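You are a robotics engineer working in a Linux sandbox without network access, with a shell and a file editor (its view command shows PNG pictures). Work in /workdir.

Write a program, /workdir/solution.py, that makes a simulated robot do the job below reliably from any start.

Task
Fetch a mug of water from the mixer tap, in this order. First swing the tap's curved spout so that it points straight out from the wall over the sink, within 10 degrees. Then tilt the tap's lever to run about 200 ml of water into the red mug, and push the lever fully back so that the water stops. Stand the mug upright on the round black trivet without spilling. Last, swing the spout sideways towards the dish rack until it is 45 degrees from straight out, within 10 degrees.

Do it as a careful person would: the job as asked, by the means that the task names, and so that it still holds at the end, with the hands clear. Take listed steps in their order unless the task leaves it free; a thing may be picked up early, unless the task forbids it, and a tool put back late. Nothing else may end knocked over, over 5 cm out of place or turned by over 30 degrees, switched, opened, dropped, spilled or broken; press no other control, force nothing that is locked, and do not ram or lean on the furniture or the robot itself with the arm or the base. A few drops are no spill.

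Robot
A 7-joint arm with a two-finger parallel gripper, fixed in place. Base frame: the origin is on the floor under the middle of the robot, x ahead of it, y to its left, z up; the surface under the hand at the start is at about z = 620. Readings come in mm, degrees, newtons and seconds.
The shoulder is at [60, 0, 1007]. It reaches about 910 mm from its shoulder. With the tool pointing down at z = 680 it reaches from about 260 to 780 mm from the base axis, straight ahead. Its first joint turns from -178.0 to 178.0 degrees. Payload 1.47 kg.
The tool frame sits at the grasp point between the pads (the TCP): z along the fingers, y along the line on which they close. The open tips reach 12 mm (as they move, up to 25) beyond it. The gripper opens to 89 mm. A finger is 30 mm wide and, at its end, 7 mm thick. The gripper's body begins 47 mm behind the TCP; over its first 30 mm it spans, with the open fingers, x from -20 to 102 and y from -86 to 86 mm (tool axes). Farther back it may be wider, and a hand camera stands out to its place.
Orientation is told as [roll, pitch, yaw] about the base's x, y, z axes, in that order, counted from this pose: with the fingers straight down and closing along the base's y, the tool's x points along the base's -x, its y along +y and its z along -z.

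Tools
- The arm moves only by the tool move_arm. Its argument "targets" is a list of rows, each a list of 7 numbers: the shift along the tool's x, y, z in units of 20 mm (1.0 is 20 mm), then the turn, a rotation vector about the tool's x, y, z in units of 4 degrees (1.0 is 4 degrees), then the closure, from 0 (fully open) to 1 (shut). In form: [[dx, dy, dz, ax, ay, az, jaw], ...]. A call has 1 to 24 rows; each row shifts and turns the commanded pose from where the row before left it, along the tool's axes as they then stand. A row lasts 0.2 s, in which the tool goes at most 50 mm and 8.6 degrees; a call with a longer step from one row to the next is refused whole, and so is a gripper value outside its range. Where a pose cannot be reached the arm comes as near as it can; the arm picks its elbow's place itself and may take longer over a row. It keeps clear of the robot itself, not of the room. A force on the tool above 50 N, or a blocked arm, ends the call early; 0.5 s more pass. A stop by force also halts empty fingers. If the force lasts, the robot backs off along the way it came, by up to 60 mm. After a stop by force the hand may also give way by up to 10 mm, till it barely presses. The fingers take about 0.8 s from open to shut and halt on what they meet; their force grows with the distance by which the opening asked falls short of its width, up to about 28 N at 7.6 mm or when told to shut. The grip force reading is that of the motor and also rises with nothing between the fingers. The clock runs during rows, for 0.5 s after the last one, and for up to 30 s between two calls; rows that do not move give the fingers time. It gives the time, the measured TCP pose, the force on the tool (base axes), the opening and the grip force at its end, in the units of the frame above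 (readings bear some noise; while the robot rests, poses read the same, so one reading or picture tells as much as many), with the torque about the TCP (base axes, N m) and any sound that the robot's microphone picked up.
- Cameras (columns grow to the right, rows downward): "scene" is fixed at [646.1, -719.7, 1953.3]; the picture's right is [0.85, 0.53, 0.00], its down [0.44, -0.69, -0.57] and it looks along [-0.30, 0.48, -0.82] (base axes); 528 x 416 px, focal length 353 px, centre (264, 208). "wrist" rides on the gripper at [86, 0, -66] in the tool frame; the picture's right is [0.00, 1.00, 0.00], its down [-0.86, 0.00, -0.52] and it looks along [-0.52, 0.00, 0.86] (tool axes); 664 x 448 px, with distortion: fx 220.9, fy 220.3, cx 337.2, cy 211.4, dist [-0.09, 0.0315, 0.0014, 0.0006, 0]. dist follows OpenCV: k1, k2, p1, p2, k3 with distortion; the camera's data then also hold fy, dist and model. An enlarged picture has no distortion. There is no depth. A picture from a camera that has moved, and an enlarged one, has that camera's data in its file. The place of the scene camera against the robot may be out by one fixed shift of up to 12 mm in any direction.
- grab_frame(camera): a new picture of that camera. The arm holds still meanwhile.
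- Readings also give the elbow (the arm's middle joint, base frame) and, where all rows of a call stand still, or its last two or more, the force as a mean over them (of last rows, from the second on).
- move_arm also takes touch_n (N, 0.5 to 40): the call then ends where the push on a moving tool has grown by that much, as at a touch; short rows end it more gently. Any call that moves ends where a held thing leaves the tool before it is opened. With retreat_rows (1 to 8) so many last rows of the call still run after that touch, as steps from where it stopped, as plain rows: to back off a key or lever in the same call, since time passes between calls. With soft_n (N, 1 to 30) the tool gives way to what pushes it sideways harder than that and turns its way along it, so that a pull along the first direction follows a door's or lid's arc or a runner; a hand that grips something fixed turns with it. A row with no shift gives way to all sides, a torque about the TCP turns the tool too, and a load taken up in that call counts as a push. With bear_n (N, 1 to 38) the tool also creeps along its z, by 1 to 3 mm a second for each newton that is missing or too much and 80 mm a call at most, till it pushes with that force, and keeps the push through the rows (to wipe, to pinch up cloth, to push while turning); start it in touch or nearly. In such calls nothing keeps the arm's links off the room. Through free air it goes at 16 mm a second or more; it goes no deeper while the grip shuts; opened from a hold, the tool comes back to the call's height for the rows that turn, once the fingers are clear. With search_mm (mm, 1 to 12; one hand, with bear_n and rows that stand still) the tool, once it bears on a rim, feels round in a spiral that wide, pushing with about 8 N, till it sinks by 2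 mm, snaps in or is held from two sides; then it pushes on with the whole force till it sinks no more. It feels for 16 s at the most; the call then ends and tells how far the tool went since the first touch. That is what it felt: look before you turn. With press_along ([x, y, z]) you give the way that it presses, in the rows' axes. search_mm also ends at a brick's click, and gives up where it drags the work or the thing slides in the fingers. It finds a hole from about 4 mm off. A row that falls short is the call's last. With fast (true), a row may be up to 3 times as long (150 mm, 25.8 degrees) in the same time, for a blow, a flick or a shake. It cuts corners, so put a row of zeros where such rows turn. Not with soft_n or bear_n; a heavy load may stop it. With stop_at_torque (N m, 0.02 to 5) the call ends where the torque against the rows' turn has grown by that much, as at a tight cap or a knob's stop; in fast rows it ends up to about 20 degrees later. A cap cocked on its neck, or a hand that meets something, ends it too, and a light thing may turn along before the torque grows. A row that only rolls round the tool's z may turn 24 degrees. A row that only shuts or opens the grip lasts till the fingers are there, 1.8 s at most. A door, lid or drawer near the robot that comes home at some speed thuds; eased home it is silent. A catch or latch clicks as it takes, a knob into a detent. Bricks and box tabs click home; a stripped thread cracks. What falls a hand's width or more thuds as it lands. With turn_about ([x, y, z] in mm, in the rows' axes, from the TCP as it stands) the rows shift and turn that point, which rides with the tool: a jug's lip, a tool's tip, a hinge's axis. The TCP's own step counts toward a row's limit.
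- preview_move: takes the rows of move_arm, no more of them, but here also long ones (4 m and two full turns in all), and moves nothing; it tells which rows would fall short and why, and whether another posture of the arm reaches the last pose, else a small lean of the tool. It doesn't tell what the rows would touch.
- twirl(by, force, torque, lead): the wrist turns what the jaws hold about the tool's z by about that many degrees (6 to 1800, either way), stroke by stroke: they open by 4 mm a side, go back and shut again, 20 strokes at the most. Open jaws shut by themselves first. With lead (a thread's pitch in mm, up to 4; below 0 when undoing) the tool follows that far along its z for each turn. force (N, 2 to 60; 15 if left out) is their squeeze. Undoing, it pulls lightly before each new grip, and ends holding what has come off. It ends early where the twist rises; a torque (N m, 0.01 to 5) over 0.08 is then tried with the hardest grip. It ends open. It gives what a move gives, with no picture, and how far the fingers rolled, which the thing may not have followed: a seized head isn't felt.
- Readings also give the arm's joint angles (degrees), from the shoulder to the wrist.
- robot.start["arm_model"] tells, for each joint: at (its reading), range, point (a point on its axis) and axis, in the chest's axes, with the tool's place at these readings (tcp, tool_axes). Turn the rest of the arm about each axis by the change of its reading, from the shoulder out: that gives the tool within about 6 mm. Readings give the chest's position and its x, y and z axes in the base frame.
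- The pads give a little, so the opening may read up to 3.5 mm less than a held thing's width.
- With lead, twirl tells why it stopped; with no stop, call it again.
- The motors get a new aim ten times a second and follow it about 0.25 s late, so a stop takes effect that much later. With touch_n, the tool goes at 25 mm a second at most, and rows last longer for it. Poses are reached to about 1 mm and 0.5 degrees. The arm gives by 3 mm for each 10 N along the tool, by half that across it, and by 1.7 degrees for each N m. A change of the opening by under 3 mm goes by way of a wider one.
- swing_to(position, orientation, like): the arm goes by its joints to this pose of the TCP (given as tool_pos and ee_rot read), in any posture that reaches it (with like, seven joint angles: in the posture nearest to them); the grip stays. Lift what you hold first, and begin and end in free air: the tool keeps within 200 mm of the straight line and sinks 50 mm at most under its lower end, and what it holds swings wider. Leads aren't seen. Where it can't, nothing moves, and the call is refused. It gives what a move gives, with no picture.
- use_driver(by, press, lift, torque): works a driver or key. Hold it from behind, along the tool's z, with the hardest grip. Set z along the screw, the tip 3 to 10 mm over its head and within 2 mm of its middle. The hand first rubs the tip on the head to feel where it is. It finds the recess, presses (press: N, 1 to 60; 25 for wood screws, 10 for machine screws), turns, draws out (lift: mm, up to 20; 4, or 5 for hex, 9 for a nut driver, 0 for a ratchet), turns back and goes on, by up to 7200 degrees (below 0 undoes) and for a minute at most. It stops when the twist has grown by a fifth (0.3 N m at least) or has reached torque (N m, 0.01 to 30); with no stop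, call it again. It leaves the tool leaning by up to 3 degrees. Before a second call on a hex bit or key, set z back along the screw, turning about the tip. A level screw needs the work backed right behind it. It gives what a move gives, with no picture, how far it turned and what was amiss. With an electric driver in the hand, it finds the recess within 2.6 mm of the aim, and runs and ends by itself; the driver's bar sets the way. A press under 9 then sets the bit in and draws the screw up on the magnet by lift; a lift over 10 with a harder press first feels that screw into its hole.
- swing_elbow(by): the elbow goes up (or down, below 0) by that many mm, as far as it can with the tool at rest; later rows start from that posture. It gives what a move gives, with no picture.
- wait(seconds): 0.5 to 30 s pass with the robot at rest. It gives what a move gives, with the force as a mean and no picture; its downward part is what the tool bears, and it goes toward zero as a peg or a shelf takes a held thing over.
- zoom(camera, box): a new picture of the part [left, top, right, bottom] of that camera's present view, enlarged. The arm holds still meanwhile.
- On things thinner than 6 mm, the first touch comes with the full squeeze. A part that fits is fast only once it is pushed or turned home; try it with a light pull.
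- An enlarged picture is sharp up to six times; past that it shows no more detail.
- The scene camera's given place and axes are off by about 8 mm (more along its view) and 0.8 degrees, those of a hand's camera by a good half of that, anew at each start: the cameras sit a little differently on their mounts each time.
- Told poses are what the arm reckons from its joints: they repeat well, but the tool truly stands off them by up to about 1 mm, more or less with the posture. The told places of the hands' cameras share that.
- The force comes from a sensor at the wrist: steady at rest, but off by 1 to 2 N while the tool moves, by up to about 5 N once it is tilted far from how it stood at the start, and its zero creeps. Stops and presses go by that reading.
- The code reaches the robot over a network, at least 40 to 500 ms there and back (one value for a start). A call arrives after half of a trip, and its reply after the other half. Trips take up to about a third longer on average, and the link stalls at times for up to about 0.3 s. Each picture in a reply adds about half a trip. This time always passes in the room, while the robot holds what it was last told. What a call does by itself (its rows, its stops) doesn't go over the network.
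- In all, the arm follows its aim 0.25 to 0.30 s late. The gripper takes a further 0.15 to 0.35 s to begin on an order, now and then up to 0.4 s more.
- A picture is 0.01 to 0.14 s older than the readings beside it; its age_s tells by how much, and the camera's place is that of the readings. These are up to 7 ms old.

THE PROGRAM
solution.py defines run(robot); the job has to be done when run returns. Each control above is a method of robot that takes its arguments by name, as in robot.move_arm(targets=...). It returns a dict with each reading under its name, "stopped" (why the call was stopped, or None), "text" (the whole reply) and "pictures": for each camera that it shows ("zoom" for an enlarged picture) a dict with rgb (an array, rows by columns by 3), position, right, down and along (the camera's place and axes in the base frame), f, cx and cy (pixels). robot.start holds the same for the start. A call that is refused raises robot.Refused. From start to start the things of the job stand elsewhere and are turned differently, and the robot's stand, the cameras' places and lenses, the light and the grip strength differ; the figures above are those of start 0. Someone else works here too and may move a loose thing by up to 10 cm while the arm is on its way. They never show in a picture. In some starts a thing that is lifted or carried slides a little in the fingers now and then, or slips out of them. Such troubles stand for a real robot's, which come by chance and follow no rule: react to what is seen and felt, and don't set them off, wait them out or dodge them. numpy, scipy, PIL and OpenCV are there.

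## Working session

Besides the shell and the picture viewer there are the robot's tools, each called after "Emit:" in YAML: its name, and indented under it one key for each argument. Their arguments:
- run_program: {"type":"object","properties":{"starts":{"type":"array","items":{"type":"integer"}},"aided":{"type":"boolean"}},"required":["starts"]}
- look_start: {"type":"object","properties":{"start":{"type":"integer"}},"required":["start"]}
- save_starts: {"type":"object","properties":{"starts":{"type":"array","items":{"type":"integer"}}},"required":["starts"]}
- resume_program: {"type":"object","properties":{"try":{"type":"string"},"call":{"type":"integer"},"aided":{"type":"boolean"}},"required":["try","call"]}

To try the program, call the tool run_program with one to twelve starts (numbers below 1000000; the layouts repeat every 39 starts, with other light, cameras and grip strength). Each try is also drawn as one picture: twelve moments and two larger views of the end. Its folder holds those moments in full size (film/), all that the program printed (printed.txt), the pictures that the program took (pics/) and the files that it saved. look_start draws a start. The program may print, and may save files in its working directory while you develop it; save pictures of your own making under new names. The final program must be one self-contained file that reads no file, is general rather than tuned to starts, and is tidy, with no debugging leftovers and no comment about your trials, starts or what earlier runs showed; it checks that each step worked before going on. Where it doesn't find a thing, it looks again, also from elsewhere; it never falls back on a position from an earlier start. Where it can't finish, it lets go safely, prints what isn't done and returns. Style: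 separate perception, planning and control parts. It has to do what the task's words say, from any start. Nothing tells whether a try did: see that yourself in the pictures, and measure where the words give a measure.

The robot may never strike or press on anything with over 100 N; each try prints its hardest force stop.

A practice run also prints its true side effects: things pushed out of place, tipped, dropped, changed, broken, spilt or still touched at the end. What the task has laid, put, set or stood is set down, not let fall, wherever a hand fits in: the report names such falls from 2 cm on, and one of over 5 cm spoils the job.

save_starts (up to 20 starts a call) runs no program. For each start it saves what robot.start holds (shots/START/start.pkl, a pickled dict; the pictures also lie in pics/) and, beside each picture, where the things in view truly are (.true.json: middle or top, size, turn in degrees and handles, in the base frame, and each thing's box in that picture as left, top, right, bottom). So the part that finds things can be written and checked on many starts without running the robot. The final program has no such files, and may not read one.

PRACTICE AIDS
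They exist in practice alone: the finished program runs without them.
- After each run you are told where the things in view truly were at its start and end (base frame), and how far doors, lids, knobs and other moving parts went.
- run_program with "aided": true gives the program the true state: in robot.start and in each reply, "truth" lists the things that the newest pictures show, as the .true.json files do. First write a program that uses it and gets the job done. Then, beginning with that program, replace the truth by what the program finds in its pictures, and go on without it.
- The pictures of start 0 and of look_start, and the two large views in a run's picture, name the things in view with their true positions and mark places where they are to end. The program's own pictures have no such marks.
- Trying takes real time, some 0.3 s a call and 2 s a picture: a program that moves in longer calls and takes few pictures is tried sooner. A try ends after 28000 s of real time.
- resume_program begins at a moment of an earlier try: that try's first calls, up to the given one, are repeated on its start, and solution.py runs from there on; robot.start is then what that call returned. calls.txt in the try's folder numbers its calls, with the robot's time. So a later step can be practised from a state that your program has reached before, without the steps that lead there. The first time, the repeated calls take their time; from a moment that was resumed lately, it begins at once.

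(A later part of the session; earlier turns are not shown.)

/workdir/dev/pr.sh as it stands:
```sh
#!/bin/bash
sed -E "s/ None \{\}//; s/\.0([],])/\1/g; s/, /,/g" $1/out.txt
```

```bash
cd /workdir && cat src/10_camera.py src/20_things.py; ls; ls tries 2>/dev/null | tail -30
```

```text
# ---------------------------------------------------------------- perception: cameras

class View:
    """A picture with its camera; mount is the camera's (turn, shift) off its told place."""

    def __init__(self, picture, mount=np.zeros(6)):
        self.rgb = np.ascontiguousarray(picture["rgb"], np.uint8)
        self.grey = cv2.cvtColor(self.rgb, cv2.COLOR_RGB2GRAY).astype(np.float32)
        told = np.column_stack([picture[k] for k in ("right", "down", "along")])
        self.axes = told @ Rotation.from_rotvec(mount[:3]).as_matrix()
        self.origin = np.asarray(picture["position"], float) + told @ mount[3:]
        self.focal = np.array([picture["f"], picture.get("fy", picture["f"])])
        self.centre = np.array([picture["cx"], picture["cy"]]) - 0.5
        self.dist = np.asarray(picture.get("dist", np.zeros(5)), float)

    def _distort(self, flat):
        k1, k2, p1, p2, k3 = self.dist
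        x, y = flat[..., 0], flat[..., 1]
        r2 = x * x + y * y
        gain = 1 + r2 * (k1 + r2 * (k2 + r2 * k3))
        return np.stack([x * gain + 2 * p1 * x * y + p2 * (r2 + 2 * x * x),
                         y * gain + 2 * p2 * x * y + p1 * (r2 + 2 * y * y)], -1)

    def project(self, points):
        """Pixels of base-frame points; NaN for those far outside the lens's field."""
        local = (np.asarray(points, float) - self.origin) @ self.axes
        ahead = local[..., 2] > 0.42 * np.linalg.norm(local[..., :2], axis=-1)
        flat = local[..., :2] / np.where(ahead, local[..., 2], np.nan)[..., None]
        return self._distort(flat) * self.focal + self.centre

    def local_rays(self, pixels):
        seen = (np.asarray(pixels, float) - self.centre) / self.focal
        flat = seen
        for _ in range(25 if self.dist.any() else 0):
            flat = flat + 0.6 * (seen - self._distort(flat))
        return unit(np.concatenate([flat, np.ones_like(flat[..., :1])], -1))

    def rays(self, pixels):
        return self.local_rays(pixels) @ self.axes.T

    def at_height(self, pixels, z):
        rays = self.rays(pixels)
        return self.origin + rays * ((z - self.origin[2]) / rays[..., 2:])

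    def sample(self, image, points):
        """What a one-channel image shows at these base-frame points; NaN outside it."""
        pixels = np.nan_to_num(self.project(points), nan=-9.0)
        return ndimage.map_coordinates(image, [pixels[..., 1], pixels[..., 0]], order=1,
                                       cval=np.nan, output=np.float32)

    def past_hand(self):
        """Mask of the pixels that the open gripper does not cover."""
        half = np.array([[0.0, 0.66], [0.36, 0.66], [0.28, 0.3], [0.36, 0.08], [0.58, 0.08],
                         [0.8, 0.42], [1.0, 0.48], [1.6, 0.95], [1.6, 1.3], [0.0, 1.3]])
        mask = np.ones(self.grey.shape, np.uint8)
        for mirror in (1, -1):
            corners = half * [mirror, 1] * self.focal + self.centre
            cv2.fillPoly(mask, [np.round(corners).astype(np.int32)], 0)
        return mask

    def brightness(self):
        return np.where(self.past_hand(), self.grey, np.nan)

    def log_brightness(self):
        return np.log(self.brightness() + 12.0)

    def colours(self):
        """Red, green and blue with the colour cast taken out."""
        rgb = self.rgb.astype(np.float32)
        lit = (self.grey >= np.median(self.grey)) & (rgb.max(-1) < 250)
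        cast = np.median(rgb[lit] / (self.grey[lit][:, None] + 1), 0) if lit.any() else 1.0
        return np.moveaxis(rgb / np.maximum(cast, 0.3), -1, 0)


class MountGauge:
    """Finds how the wrist camera sits on its mount, from features seen in several pictures."""

    SPREAD = np.array([0.008] * 3 + [5.0] * 3)

    def __init__(self):
        self.mount = np.zeros(6)
        self.shots = []
        self.matches = []

    @staticmethod
    def _features(view):
        """Rays and descriptors of features, taken from the picture as if it looked straight down."""
        focal, half = 300.0, 520
        column, row = np.meshgrid(*[np.arange(-half, half) / focal] * 2)
        pixels = view.project(view.origin + np.dstack([column, -row, -np.ones_like(row)]))
        pixels = np.nan_to_num(pixels, nan=-9.0).astype(np.float32)
        plan = cv2.remap(view.grey.astype(np.uint8), pixels, None, cv2.INTER_CUBIC)
        mask = cv2.erode(cv2.remap(view.past_hand(), pixels, None, cv2.INTER_NEAREST),
                         np.ones((13, 13), np.uint8))
        sift = cv2.SIFT_create(2500, contrastThreshold=0.012, enable_precise_upscale=True)
        keys, descriptors = sift.detectAndCompute(plan, mask)
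        if len(keys) < 10:
            return None
        spots = (np.array([key.pt for key in keys]) - half) / focal
        rays = unit(np.column_stack([spots[:, 0], -spots[:, 1], -np.ones(len(spots))]))
        return rays @ view.axes, np.sqrt(descriptors / (descriptors.sum(1, keepdims=True) + 1))

    def add(self, picture):
        view = View(picture)
        features = self._features(view)
        if features is None:
            return
        rays, descriptors = features
        for index, (_, origin, old_rays, old_descriptors) in enumerate(self.shots):
            if np.linalg.norm(origin - view.origin) < 50:
                continue
            for best, second in cv2.BFMatcher().knnMatch(old_descriptors, descriptors, k=2):
                if best.distance < 0.8 * second.distance:
                    self.matches.append([index, len(self.shots),
                                         *old_rays[best.queryIdx], *rays[best.trainIdx]])
        self.shots.append((view.axes, view.origin, rays, descriptors))
        if len(self.shots) >= 3 and len(self.matches) >= 60:
            self._solve()

    def _gaps(self, mount, matches):
        """By how many milliradians the two rays of each match miss each other."""
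        told = np.array([shot[0] for shot in self.shots])
        axes = told @ Rotation.from_rotvec(mount[:3]).as_matrix()
        origins = np.array([shot[1] for shot in self.shots]) + told @ mount[3:]
        first, second = matches[:, :2].astype(int).T
        ray_a = np.einsum("nij,nj->ni", axes[first], matches[:, 2:5])
        ray_b = np.einsum("nij,nj->ni", axes[second], matches[:, 5:8])
        base = unit(origins[second] - origins[first])
        across_a, across_b = np.cross(base, ray_a), np.cross(base, ray_b)
        return 1000 * (across_a * ray_b).sum(1) / np.sqrt((across_a ** 2 + across_b ** 2).sum(1))

    def _solve(self):
        matches, mount = np.array(self.matches), np.zeros(6)
        for gate, scale in ((50.0, 10.0), (14.0, 3.0), (6.0, 1.5)):
            kept = matches[np.abs(self._gaps(mount, matches)) < gate]
            mount = least_squares(lambda m: np.r_[self._gaps(m, kept), 2 * m / self.SPREAD], mount,
                                  x_scale=self.SPREAD, loss="soft_l1", f_scale=scale).x
        self.mount = mount


# ---------------------------------------------------------------- perception: things

def fit_outline(views, images, outline, guess, reach, least_step=10.0):
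    """Fit a shape's parameters to edges in the images.

    outline(parameters, view) gives points on the shape's edge and the ways in which the image
    gets brighter there. Returns the parameters and the share of the outline that lies on an edge.
    """
    parameters, support = np.array(guess, float), 0.0
    for span in (reach, 0.6 * reach, 0.5 * reach):
        offsets = np.linspace(-span, span, 41)
        found, in_view = [], 0
        for view, image in zip(views, images):
            points, ways = outline(parameters, view)
            profile = view.sample(image, points[:, None] + offsets[:, None] * ways[:, None])
            seen = np.isfinite(profile).all(1)
            slope = ndimage.gaussian_filter1d(np.nan_to_num(profile), 1.5, order=1, mode="nearest")
            peak = slope.argmax(1)
            near = np.maximum(slope, 0) * (np.abs(np.arange(41) - peak[:, None]) <= 6)
            weight = np.maximum(near - 0.5 * near.max(1, keepdims=True), 0) + 1e-9
            edge = points + ways * (weight @ offsets / weight.sum(1))[:, None]
            good = seen & (peak > 1) & (peak < 39) & (near.sum(1) > least_step)
            across = unit(view.project(edge[good] + ways[good]) - view.project(edge[good]))
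            found.append((view, good, view.project(edge[good]), across))
            in_view += seen.sum()

        def misses(values):
            return np.concatenate([((v.project(outline(values, v)[0][good]) - pixels) * across).sum(1)
                                   for v, good, pixels, across in found])

        if len(misses(parameters)) < 4 * len(parameters):
            return parameters, 0.0
        parameters = least_squares(misses, parameters, loss="cauchy", f_scale=0.7).x
        support = np.sum(np.abs(misses(parameters)) < 1.5) / in_view
    return parameters, support


def step_score(view, image, dark, light, most):
    """Mean of how much brighter the light points are than the dark ones; unseen ones count 0."""
    step = view.sample(image, light) - view.sample(image, dark)
    return np.nan_to_num(np.clip(step, -0.5 * most, most)).mean(-1) / most


def rod_score(view, image, points, tangents, radius):
    """How much these points look like the middle of a dark rod before a lighter ground."""
    across = unit(np.cross(tangents, points - view.origin))
    inside = np.minimum(*[view.sample(image, points + k * 0.45 * radius * across) for k in (1, -1)])
    outside = np.minimum(*[view.sample(image, points + k * (radius + 7) * across) for k in (1, -1)])
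    return np.nan_to_num(np.clip(outside - inside, -0.25, 0.5)).mean(-1) / 0.5


def rod_outline(view, points, tangents, radius):
    across = unit(np.cross(tangents, points - view.origin))
    ways = np.concatenate([across, -across])
    return np.concatenate([points, points]) + radius * ways, ways


def sink_outline(parameters, view=None):
    """The dark opening ends at the worktop's lower edge on far sides and its upper on near ones."""
    x, y, z, facing, width, length = parameters
    points, ways = [], []
    for turn, across, along in ((0, width, length), (90, length, width),
                                (180, width, length), (270, length, width)):
        way = heading(facing + turn)
        middle = np.array([x, y, z]) + 0.5 * across * way
        if view is None or (view.origin - middle) @ way < 0:
            middle = middle - SLAB * UP
        points.append(middle + np.outer(np.linspace(-0.43, 0.43, 14) * along, np.cross(UP, way)))
        ways.append(np.tile(way, (14, 1)))
    return np.concatenate(points), np.concatenate(ways)


def find_sink(views):
    """The dark rectangular opening in the worktop, or None."""
    images = [view.log_brightness() for view in views]
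    cell, margin = 12.0, 36
    xs, ys = np.meshgrid(np.arange(-200, 1300, cell), np.arange(-900, 900, cell), indexing="ij")
    best, guess = 0.0, None

    def shifted(plans, offset):
        i, j = margin + np.round(offset[:2] / cell).astype(int)
        return plans[:, i:i + xs.shape[0] - 2 * margin, j:j + xs.shape[1] - 2 * margin]

    for z in np.arange(680.0, 1020.0, 16.0):
        grid = np.dstack([xs, ys, np.full_like(xs, z - SLAB)])
        plans = np.array([view.sample(image, grid) for view, image in zip(views, images)])
        for facing in np.arange(-24.0, 25.0, 4.0):
            points, ways = sink_outline([0, 0, 0, facing, *SINK_OPENING])
            score = np.mean([np.nan_to_num(np.clip(shifted(plans, p + 16 * w)
                                                   - shifted(plans, p - 16 * w), -0.5, 1.2))
                             for p, w in zip(points[::2], ways[::2])], (0, 1))
            if score.max() > best:
                i, j = margin + np.array(np.unravel_index(score.argmax(), score.shape))
                best, guess = score.max(), [xs[i, j], ys[i, j], z, facing]
    return None if guess is None else refine_sink(views, Sink(np.array(guess[:3]), guess[3]))


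def refine_sink(views, sink):
    fitted, support = fit_outline(views, [view.brightness() for view in views],
                                  lambda p, view: sink_outline([*p, *SINK_OPENING], view),
                                  [*sink.centre, sink.facing], 24.0)
    sink = Sink(fitted[:3], fitted[3])
    points, ways = sink_outline([*fitted, *SINK_OPENING])
    contrast = max(step_score(view, view.log_brightness(), points - 15 * ways, points + 15 * ways, 1.0)
                   for view in views)
    DBG('sink', fitted, support, contrast)
    return sink if contrast > 0.55 else None


def find_tap(views, sink):
    """The tap behind the sink and the swing of its spout, or None."""
    images = [view.log_brightness() for view in views]
    inward, left = np.meshgrid(0.5 * SINK_OPENING[0] + np.arange(10.0, 130.0, 5.0),
                               np.arange(-0.5, 0.5, 0.008) * SINK_OPENING[1])
    feet = sink.place(inward.ravel(), left.ravel())
    riser = np.outer(np.linspace(125.0, RISER_TOP, 12), UP)
    scores = sum(rod_score(view, image, feet[:, None] + riser, UP, TUBE_RADIUS)
                 for view, image in zip(views, images))
    taps = [Tap(feet[i] + rise * UP, sink.facing)
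            for i in np.argsort(-scores)[:12] for rise in (-8, 0, 8)]
    (_, swing), tap = max(((likeliest_swing(views, images, tap), tap) for tap in taps),
                          key=lambda option: option[0])

    def outline(parameters, view):
        points, tangents = Tap(parameters[:3], sink.facing).arc(parameters[3],
                                                                np.linspace(4, ARC_SWEEP, 30))
        return rod_outline(view, np.concatenate([parameters[:3] + riser, points]),
                           np.concatenate([np.tile(UP, (len(riser), 1)), tangents]), TUBE_RADIUS)

    fitted, support = fit_outline(views, [view.brightness() for view in views], outline,
                                  [*tap.foot, swing], 11.0)
    DBG('tap', fitted, support)
    if support < 0.5 or abs(fitted[2] - sink.centre[2]) > 15:
        return None
    return Tap(fitted[:3], sink.facing), float(fitted[3])


def likeliest_swing(views, images, tap):
    """(score, swing) of the spout's best match among all swings."""
    swings = np.arange(-90.0, 90.1, 1.5)
    arcs = np.array([tap.arc(swing, np.linspace(40, ARC_SWEEP, 16)) for swing in swings])
    scores = np.mean([rod_score(view, image, arcs[:, 0], arcs[:, 1], TUBE_RADIUS)
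                      for view, image in zip(views, images)], 0)
    return scores.max(), swings[scores.argmax()]


def measure_swing(views, tap):
    """How far the spout is swung from straight out, or None."""
    score, swing = likeliest_swing(views, [view.log_brightness() for view in views], tap)
    sweeps = np.linspace(40, ARC_SWEEP, 25)
    fitted, support = fit_outline(views, [view.brightness() for view in views],
                                  lambda p, view: rod_outline(view, *tap.arc(p[0], sweeps), TUBE_RADIUS),
                                  [swing], 10.0)
    DBG('swing', score, swing, fitted, support)
    return float(fitted[0]) if score > 0.25 and abs(fitted[0] - swing) < 5 else None


def measure_tilt(view, tap):
    """The tilt of a lever that is nearly shut, seen from its side, or None."""
    def rod(tilt):
        grip, way = tap.lever(tilt)
        return grip + np.outer(np.linspace(-25, 12, 14), way), np.tile(way, (14, 1))

    tilts = np.arange(-8.0, 12.0, 0.5)
    rods = np.array([rod(tilt) for tilt in tilts])
    scores = rod_score(view, np.log(view.grey + 12.0), rods[:, 0], rods[:, 1], LEVER_RADIUS)
    fitted, support = fit_outline([view], [view.grey],
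                                  lambda p, v: rod_outline(v, *rod(p[0]), p[1]),
                                  [tilts[scores > scores.max() - 0.05].mean(), LEVER_RADIUS], 7.0)
    DBG('tilt', scores.max(), fitted, support)
    return float(fitted[0]) if scores.max() > 0.4 and support > 0.5 else None


def find_rack_side(views, sink):
    """+1 if the dish rack stands left of the sink, -1 if right, or None.

    The rack's slots make the only large patch of strong fine pattern beside the sink.
    """
    inward, beyond = np.meshgrid(np.arange(-100.0, 260.0, 4.0), np.arange(60.0, 460.0, 4.0))
    busy = {}
    for side in (1, -1):
        patch = sink.place(inward, side * (0.5 * SINK_OPENING[1] + beyond), 40.0)
        shares = []
        for view in views:
            plan = view.sample(view.log_brightness(), patch)
            edges = np.nan_to_num(np.hypot(*np.gradient(plan))) > 0.05
            shares.append(np.mean(ndimage.uniform_filter(edges.astype(float), 15) > 0.55))
        busy[side] = max(shares)
    side = max(busy, key=busy.get)
    DBG('rack', busy)
    return side if busy[side] > 0.08 + 2 * busy[-side] else None


def find_trivet(view, sink, near, reach):
    """Middle of the top of the round black trivet, if it lies within reach of that place."""
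    ways = heading(np.arange(0.0, 360.0, 10.0))
    steps = np.arange(-reach, reach + 1, 4.0)
    tops = at_level(near, sink.centre[2] + TRIVET_HEIGHT) + list(itertools.product(steps, steps, [0]))
    ring, around = (tops[:, None] + (TRIVET_RADIUS + gap) * ways for gap in (-4.0, 7.0))
    around[..., 2] -= TRIVET_HEIGHT * (((view.origin - around) * ways).sum(-1) > 0)
    dark, light = (view.sample(view.log_brightness(), points) for points in (ring, around))
    even = dark < np.median(np.nan_to_num(dark, nan=np.inf), 1, keepdims=True) + 0.3
    contrast = np.where(even, np.clip(4 * (light - dark), -0.5, 1.0), -0.5 * np.isfinite(dark))
    scores = np.nan_to_num(contrast).mean(1) * ~sink.holds(tops, -0.9 * TRIVET_RADIUS)
    DBG('trivet', scores.max(), tops[scores.argmax()], [0], 1)
    return tops[scores.argmax()] if scores.max() > 0.57 else None


def red_mask(view):
    red, green, blue = view.colours()
    excess = red - np.maximum(green, blue)
    return ((excess > 0.3 * red) & (excess > 18) & (green - blue < 0.2 * excess)).astype(np.float32)


def mug_scores(view, red, rims, slack):
    """How well an upright red mug with its opening at each of these places fits the red pixels."""
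    ways = heading(np.arange(0.0, 360.0, 15.0))
    distance = np.median(np.linalg.norm(rims - view.origin, axis=1))
    size = 2 * int(np.ceil(slack * view.focal[0] / distance)) + 1
    ring = rims[:, None] + MUG_RADIUS * ways
    on_ring = np.nan_to_num(view.sample(cv2.dilate(red, np.ones((size, size))), ring))
    facing = (unit(view.origin - ring) * ways).sum(-1) > 0.15
    wall = ring[:, None] - np.outer([20.0, 45.0, 75.0], UP)[:, None]
    on_wall = np.nan_to_num(view.sample(red, wall)).sum(1) * facing
    inside = np.nan_to_num(view.sample(red, rims[:, None] + 0.65 * MUG_RADIUS * ways))
    return (on_ring.sum(1) + on_wall.sum(1)) / (len(ways) + 3 * facing.sum(1)) - inside.mean(1)


def spot_mug(view, sink):
    """(score, rim) of the best match for an upright red mug in the sink or beside it."""
    red = red_mask(view)
    pixels = np.argwhere(red)[:, ::-1]
    pixels = pixels[::1 + len(pixels) // 3000]
    pixels = pixels[view.rays(pixels)[:, 2] < -0.25]

    def around(spots, cell, count):
        steps = np.array(list(itertools.product(range(-count, count + 1), repeat=2)))
        cells = np.unique((np.round(spots[:, :2] / cell)[:, None] + steps).reshape(-1, 2), axis=0)
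        return np.column_stack([cell * cells, np.full(len(cells), spots[0, 2])])

    best = 0.0, None
    for level in (-SINK_DEPTH, 0.0, TRIVET_HEIGHT):
        spots = view.at_height(pixels, sink.centre[2] + level + MUG_HEIGHT)
        spots = spots[sink.holds(spots) == (level < 0)]
        if len(spots) < 12:
            continue
        rims = around(around(spots, 30.0, 0), 6.0, 10)
        rims = around(rims[[mug_scores(view, red, rims, 4.5).argmax()]], 1.0, 7)
        scores = mug_scores(view, red, rims, 2.5)
        if scores.max() > best[0] + 0.05:
            best = float(scores.max()), rims[scores > scores.max() - 0.03].mean(0)
    return best


def fit_rim(view, rim, least_support=0.5):
    """The middle of the mug's opening from a guess within a few mm, or None."""
    red, green, _ = view.colours()
    ways = heading(np.arange(0.0, 360.0, 5.0))
    rim, support = fit_outline([view], [red - 1.4 * green],
                               lambda p, _: (p + MUG_GLAZE_RADIUS * ways, ways), rim, 5.0)
    DBG('rim', rim, support)
    return rim if support > least_support else None


def measure_mug(view, sink):
    """The mug as seen from nearly straight above, or None."""
    score, rim = spot_mug(view, sink)
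    rim = fit_rim(view, rim) if score > 0.5 else None
    if rim is None:
        DBG('no mug', score)
        return None
    angles = np.arange(0.0, 360.0, 2.0)
    loop = np.array([[50.0, 14.0], [57.0, 15.0], [64.0, 20.0], [70.0, 28.0]])
    points = rim + heading(angles)[:, None] * loop[:, :1] - loop[:, 1:] * UP
    share = np.nan_to_num(view.sample(red_mask(view), points)).mean(1)
    share = ndimage.gaussian_filter1d(share, 2.0, mode="wrap")
    share -= np.maximum(np.roll(share, 12), np.roll(share, -12))
    DBG('mug', score, angles[share.argmax()], share.max())
    return Mug(rim, float(angles[share.argmax()]) if share.max() > 0.25 else None)


def measure_held_rim(view, expected):
    """The middle of the opening of a mug that may have slid in the fingers, or None.

    The hand shades about half of the rim.
    """
    across = np.arange(-21.0, 22.0, 3.0)
    rims = expected + list(itertools.product(across, across, np.arange(-44.0, 13.0, 4.0)))
    scores = mug_scores(view, red_mask(view), rims, 2.0)
    DBG('held', scores.max())
    if scores.max() < 0.3:
        return None
    return fit_rim(view, rims[scores > scores.max() - 0.03].mean(0), least_support=0.35)


def mug_has_moved(view, rim):
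    """Whether the mug's pale inside no longer shows against the dark sink at this place."""
    ways = heading(np.arange(0.0, 360.0, 10.0))
    green = view.colours()[1]
    inside, outside = (view.sample(green, rim + (MUG_RADIUS + gap) * ways) for gap in (-13.0, 11.0))
    DBG('moved', np.mean(inside < 1.2 * outside))
    return np.mean(inside < 1.2 * outside) > 0.2


def measure_water(view, rim):
    """Millilitres in the mug, or None. Water turns the inner wall bluish; a dry bottom is dark."""
    depths = np.arange(0.0, MUG_BORE_DEPTH, 0.5)
    ways = heading(bearing(rim - view.origin) + np.arange(-80.0, 81.0))
    wall = rim + MUG_BORE_RADIUS * ways - depths[:, None, None] * UP
    red, _, blue = (np.nan_to_num(view.sample(channel, wall)) for channel in view.colours())
    rise = np.median(ndimage.gaussian_filter(np.log((blue + 5) / (red + 5)), 3.0, order=(1, 0)), 1)
    bottom = view.sample(view.grey, rim + 0.8 * MUG_BORE_RADIUS * ways - MUG_BORE_DEPTH * UP)
    mid_wall = view.sample(view.grey, wall[len(wall) // 2])
    DBG('water', depths[rise.argmax()], 100 * rise.max(), np.median(bottom / (mid_wall + 1)))
    if rise.max() > 0.005:
        return float(np.pi * MUG_BORE_RADIUS ** 2 * (MUG_BORE_DEPTH - depths[rise.argmax()]) / 1000)
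    return 0.0 if np.median(bottom / (mid_wall + 1)) < 0.65 else None


dev
mont.py
pics
runs
shots
solution.py
src
start0
summ.py
view
```

```bash
cd /workdir && ls runs | tail -20 && dev/pr.sh runs/016_start17 | sed -n '/^7[6-9] /,/^9[0-2] /p' | cut -c1-220 | head -60
```

```text
011_start17
011_start19
012_start23
012_start24
012_start35
012_start4
013_start17
013_start23
013_start35
013_start4
014_start17
014_start23
014_start35
014_start4
015_start17
015_start23
015_start4
016_start12
016_start17
016_start23
76 check_or_pour/hover_over_mug/close_up/settle 0 145.3 [504.8,174.6,785.6] F [0.28,0.19,0.11] w 88.9 q [66,24,-51,134,82,42,-121]
77 fill_mug/check_or_pour/hover_over_mug/close_up zoom
   # rim [504.9 174.5 714.9] 1.00
   # mug 1.00 44.00 0.91
78 check_or_pour/look_for/see_water/close_up zoom
   # rim [504.9 174.5 715. ] 1.00
   # water 35.00 1.86 0.84
79 t/_shove/_shove/hover_over_mug/close_up zoom
   # rim [504.9 174.5 714.9] 1.00
   # mug 1.00 44.00 0.90
80 _shove/pick_up_mug/follow 3 148.5 [505.2,175.3,738] F [0.3,0.8,0.3] w 88.9 q [61,32,-45,132,92,43,-128]
81 _shove/pick_up_mug/feel_to/settle 0 149.9 [505,175,738.2] F [0.31,0.13,0.26] w 88.9 q [61,32,-45,132,92,43,-128]
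82 _shove/pick_up_mug/feel_to 5 152.7 [505.4,173.7,689.3] F [0,0,0.2] w 88.9 q [57,41,-41,128,101,46,-134]
83 _shove/pick_up_mug/grip 3 155.3 [505.2,173.7,689.4] F [0.14,0.06,0.29] w 77.2 q [57,41,-41,128,101,46,-134]
84 _shove/pick_up_mug/follow 6 157.4 [505.4,174.6,745.7] F [0.1,0,0.1] w 78.1 q [61,31,-46,132,90,43,-127]
85 pick_up_mug/see_slide/wide/settle 0 158.8 [504.9,174.6,742.8] F [0.33,0.45,0.5] w 5.3 q [60,31,-45,132,91,43,-128]
86 _shove/clear_lost_mug/grip 3 160.9 [504.7,174.4,743.8] F [0.44,0.13,-0.49] w 22.0 q [60,31,-46,132,91,43,-128]
87 _shove/clear_lost_mug/follow 3 162.3 [503.9,174.8,785.1] F [0.2,0.3,-0.3] w 22.0 q [65,24,-51,134,82,41,-120]
88 _shove/clear_lost_mug/grip 3 165.0 [504.3,174.8,785.1] F [0.24,0.18,-0.23] w 88.9 q [65,24,-51,134,82,41,-120]
89 look_for/glance/wide/settle 0 166.4 [504.3,174.8,785.1] F [0.27,0.16,-0.17] w 88.9 q [65,24,-51,134,82,41,-120]
90 clear_lost_mug/search_mug/look_for/glance/wide grab_frame
```

```bash
cd /workdir && grep -l "slipped" runs/*/out.txt; for r in $(grep -l "slipped" runs/*/out.txt); do echo "== $r"; dev/pr.sh $(dirname $r) | grep -B6 -A1 -m1 "clear_lost_mug" | cut -c1-200; done
```

```text
runs/011_start14/out.txt
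runs/012_start24/out.txt
runs/013_start17/out.txt
runs/013_start23/out.txt
runs/013_start35/out.txt
runs/013_start4/out.txt
== runs/011_start14/out.txt
== runs/012_start24/out.txt
== runs/013_start17/out.txt
   # rim [505.6 178.2 770.3] 0.74
   # slid [ 0.3  0.7 -0.6]
84 move_mug/follow/_faulty 24 163.5 [388.9,-15.8,969.3] F [0.5,0.5,-5.1] w 77.2 q [18,-36,-35,149,12,58,-88]
85 check_or_move/move_mug/follow/_faulty 9 166.8 [311.4,-152.7,970.3] F [0.2,0.3,0.1] w 88.9 q [2,-43,-46,147,0,69,-95]
86 check_or_move/move_mug/follow/_faulty 0 168.6 [311.5,-152.6,970.2] F [0.19,0.25,0.08] w 88.9 q [2,-43,-46,147,0,69,-95]
87 check_or_move/move_mug/follow/_faulty 2 170.8 [311.5,-152.6,970.2] F [0.21,0.26,0.01] w 0.0 q [2,-43,-46,147,0,69,-95]
88 clear_lost_mug/grip/_faulty 3 172.9 [311.5,-152.6,970.2] F [0.22,0.21,-0.03] w 22.0 q [2,-43,-46,147,0,69,-95]
89 clear_lost_mug/follow/_faulty 3 174.3 [312,-152.7,1011.5] F [0.4,0,-0.4] w 22.0 q [2,-44,-43,142,1,75,-92]
== runs/013_start23/out.txt
   # held 0.62
   # rim [ 282.1 -592.1  997.1] 0.76
   # slid [ 0.4 -0.8 -0.5]
40 check_or_move/move_mug/follow/_faulty 21 63.1 [314.4,-333.3,968.9] F [0.4,0.1,-0.6] w 88.8 q [-41,-6,-25,126,29,68,-114]
41 check_or_move/move_mug/follow/_faulty 0 64.7 [314.4,-333.4,968.7] F [0.42,0.07,-0.81] w 88.8 q [-41,-6,-25,126,29,68,-114]
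42 check_or_move/move_mug/follow/_faulty 2 66.7 [314.1,-333.2,968.6] F [0.12,0.12,-0.55] w 5.0 q [-41,-6,-25,126,29,68,-114]
43 clear_lost_mug/grip/_faulty 3 68.6 [314.1,-333.2,968.7] F [0.42,-0.13,-0.8] w 22.1 q [-41,-6,-25,126,29,68,-114]
44 clear_lost_mug/follow/_faulty 3 69.8 [314,-333.4,1010.4] F [0.3,0,-0.9] w 22.1 q [-41,-9,-25,122,27,74,-110]
== runs/013_start35/out.txt
   # held 0.62
   # rim [ 277.2 -539.4  996.7] 0.74
   # slid [-1.2 -0.5 -0.3]
40 check_or_move/move_mug/follow/_faulty 21 63.2 [307.6,-280.9,968.8] F [0.5,0,0.4] w 88.8 q [-21,-21,-40,137,18,63,-103]
41 check_or_move/move_mug/follow/_faulty 0 64.8 [307.6,-280.9,968.7] F [0.58,0.18,0.41] w 88.8 q [-21,-21,-40,137,18,63,-103]
42 check_or_move/move_mug/follow/_faulty 2 66.8 [308.8,-282.4,971.6] F [1.04,-0.55,2.95] w 0.0 q [-21,-21,-40,137,19,63,-103]
43 clear_lost_mug/grip/_faulty 3 69.0 [308.9,-282.6,972.1] F [0.68,0.09,0.64] w 21.9 q [-21,-21,-40,136,19,63,-103]
44 clear_lost_mug/follow/_faulty 3 70.1 [308,-281.1,1009.7] F [0.3,0.5,0.2] w 21.9 q [-22,-24,-39,132,17,69,-99]
== runs/013_start4/out.txt
   # held 0.62
   # rim [ 328.9 -489.5  997.6] 0.68
   # slid [-0.7 -0.4 -0.1]
42 check_or_move/move_mug/follow/_faulty 20 78.0 [361.3,-232.8,971.2] F [0.2,0,0.4] w 88.9 q [-33,-20,-19,140,28,60,-100]
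43 check_or_move/move_mug/follow/_faulty 0 79.9 [361.3,-232.8,971.1] F [0.16,0.09,0.23] w 88.9 q [-33,-20,-19,140,28,60,-100]
44 check_or_move/move_mug/follow/_faulty 2 82.4 [361.8,-233.5,972.4] F [0.57,-0.55,1.66] w 0.0 q [-33,-20,-19,140,28,60,-100]
45 clear_lost_mug/grip/_faulty 3 84.8 [361.1,-232.9,971.2] F [0.49,-0.37,1.84] w 22.1 q [-33,-20,-19,140,28,60,-100]
46 clear_lost_mug/follow/_faulty 3 86.3 [361.8,-232.4,1012.2] F [0.5,0,0] w 22.1 q [-33,-23,-18,136,25,65,-96]
```

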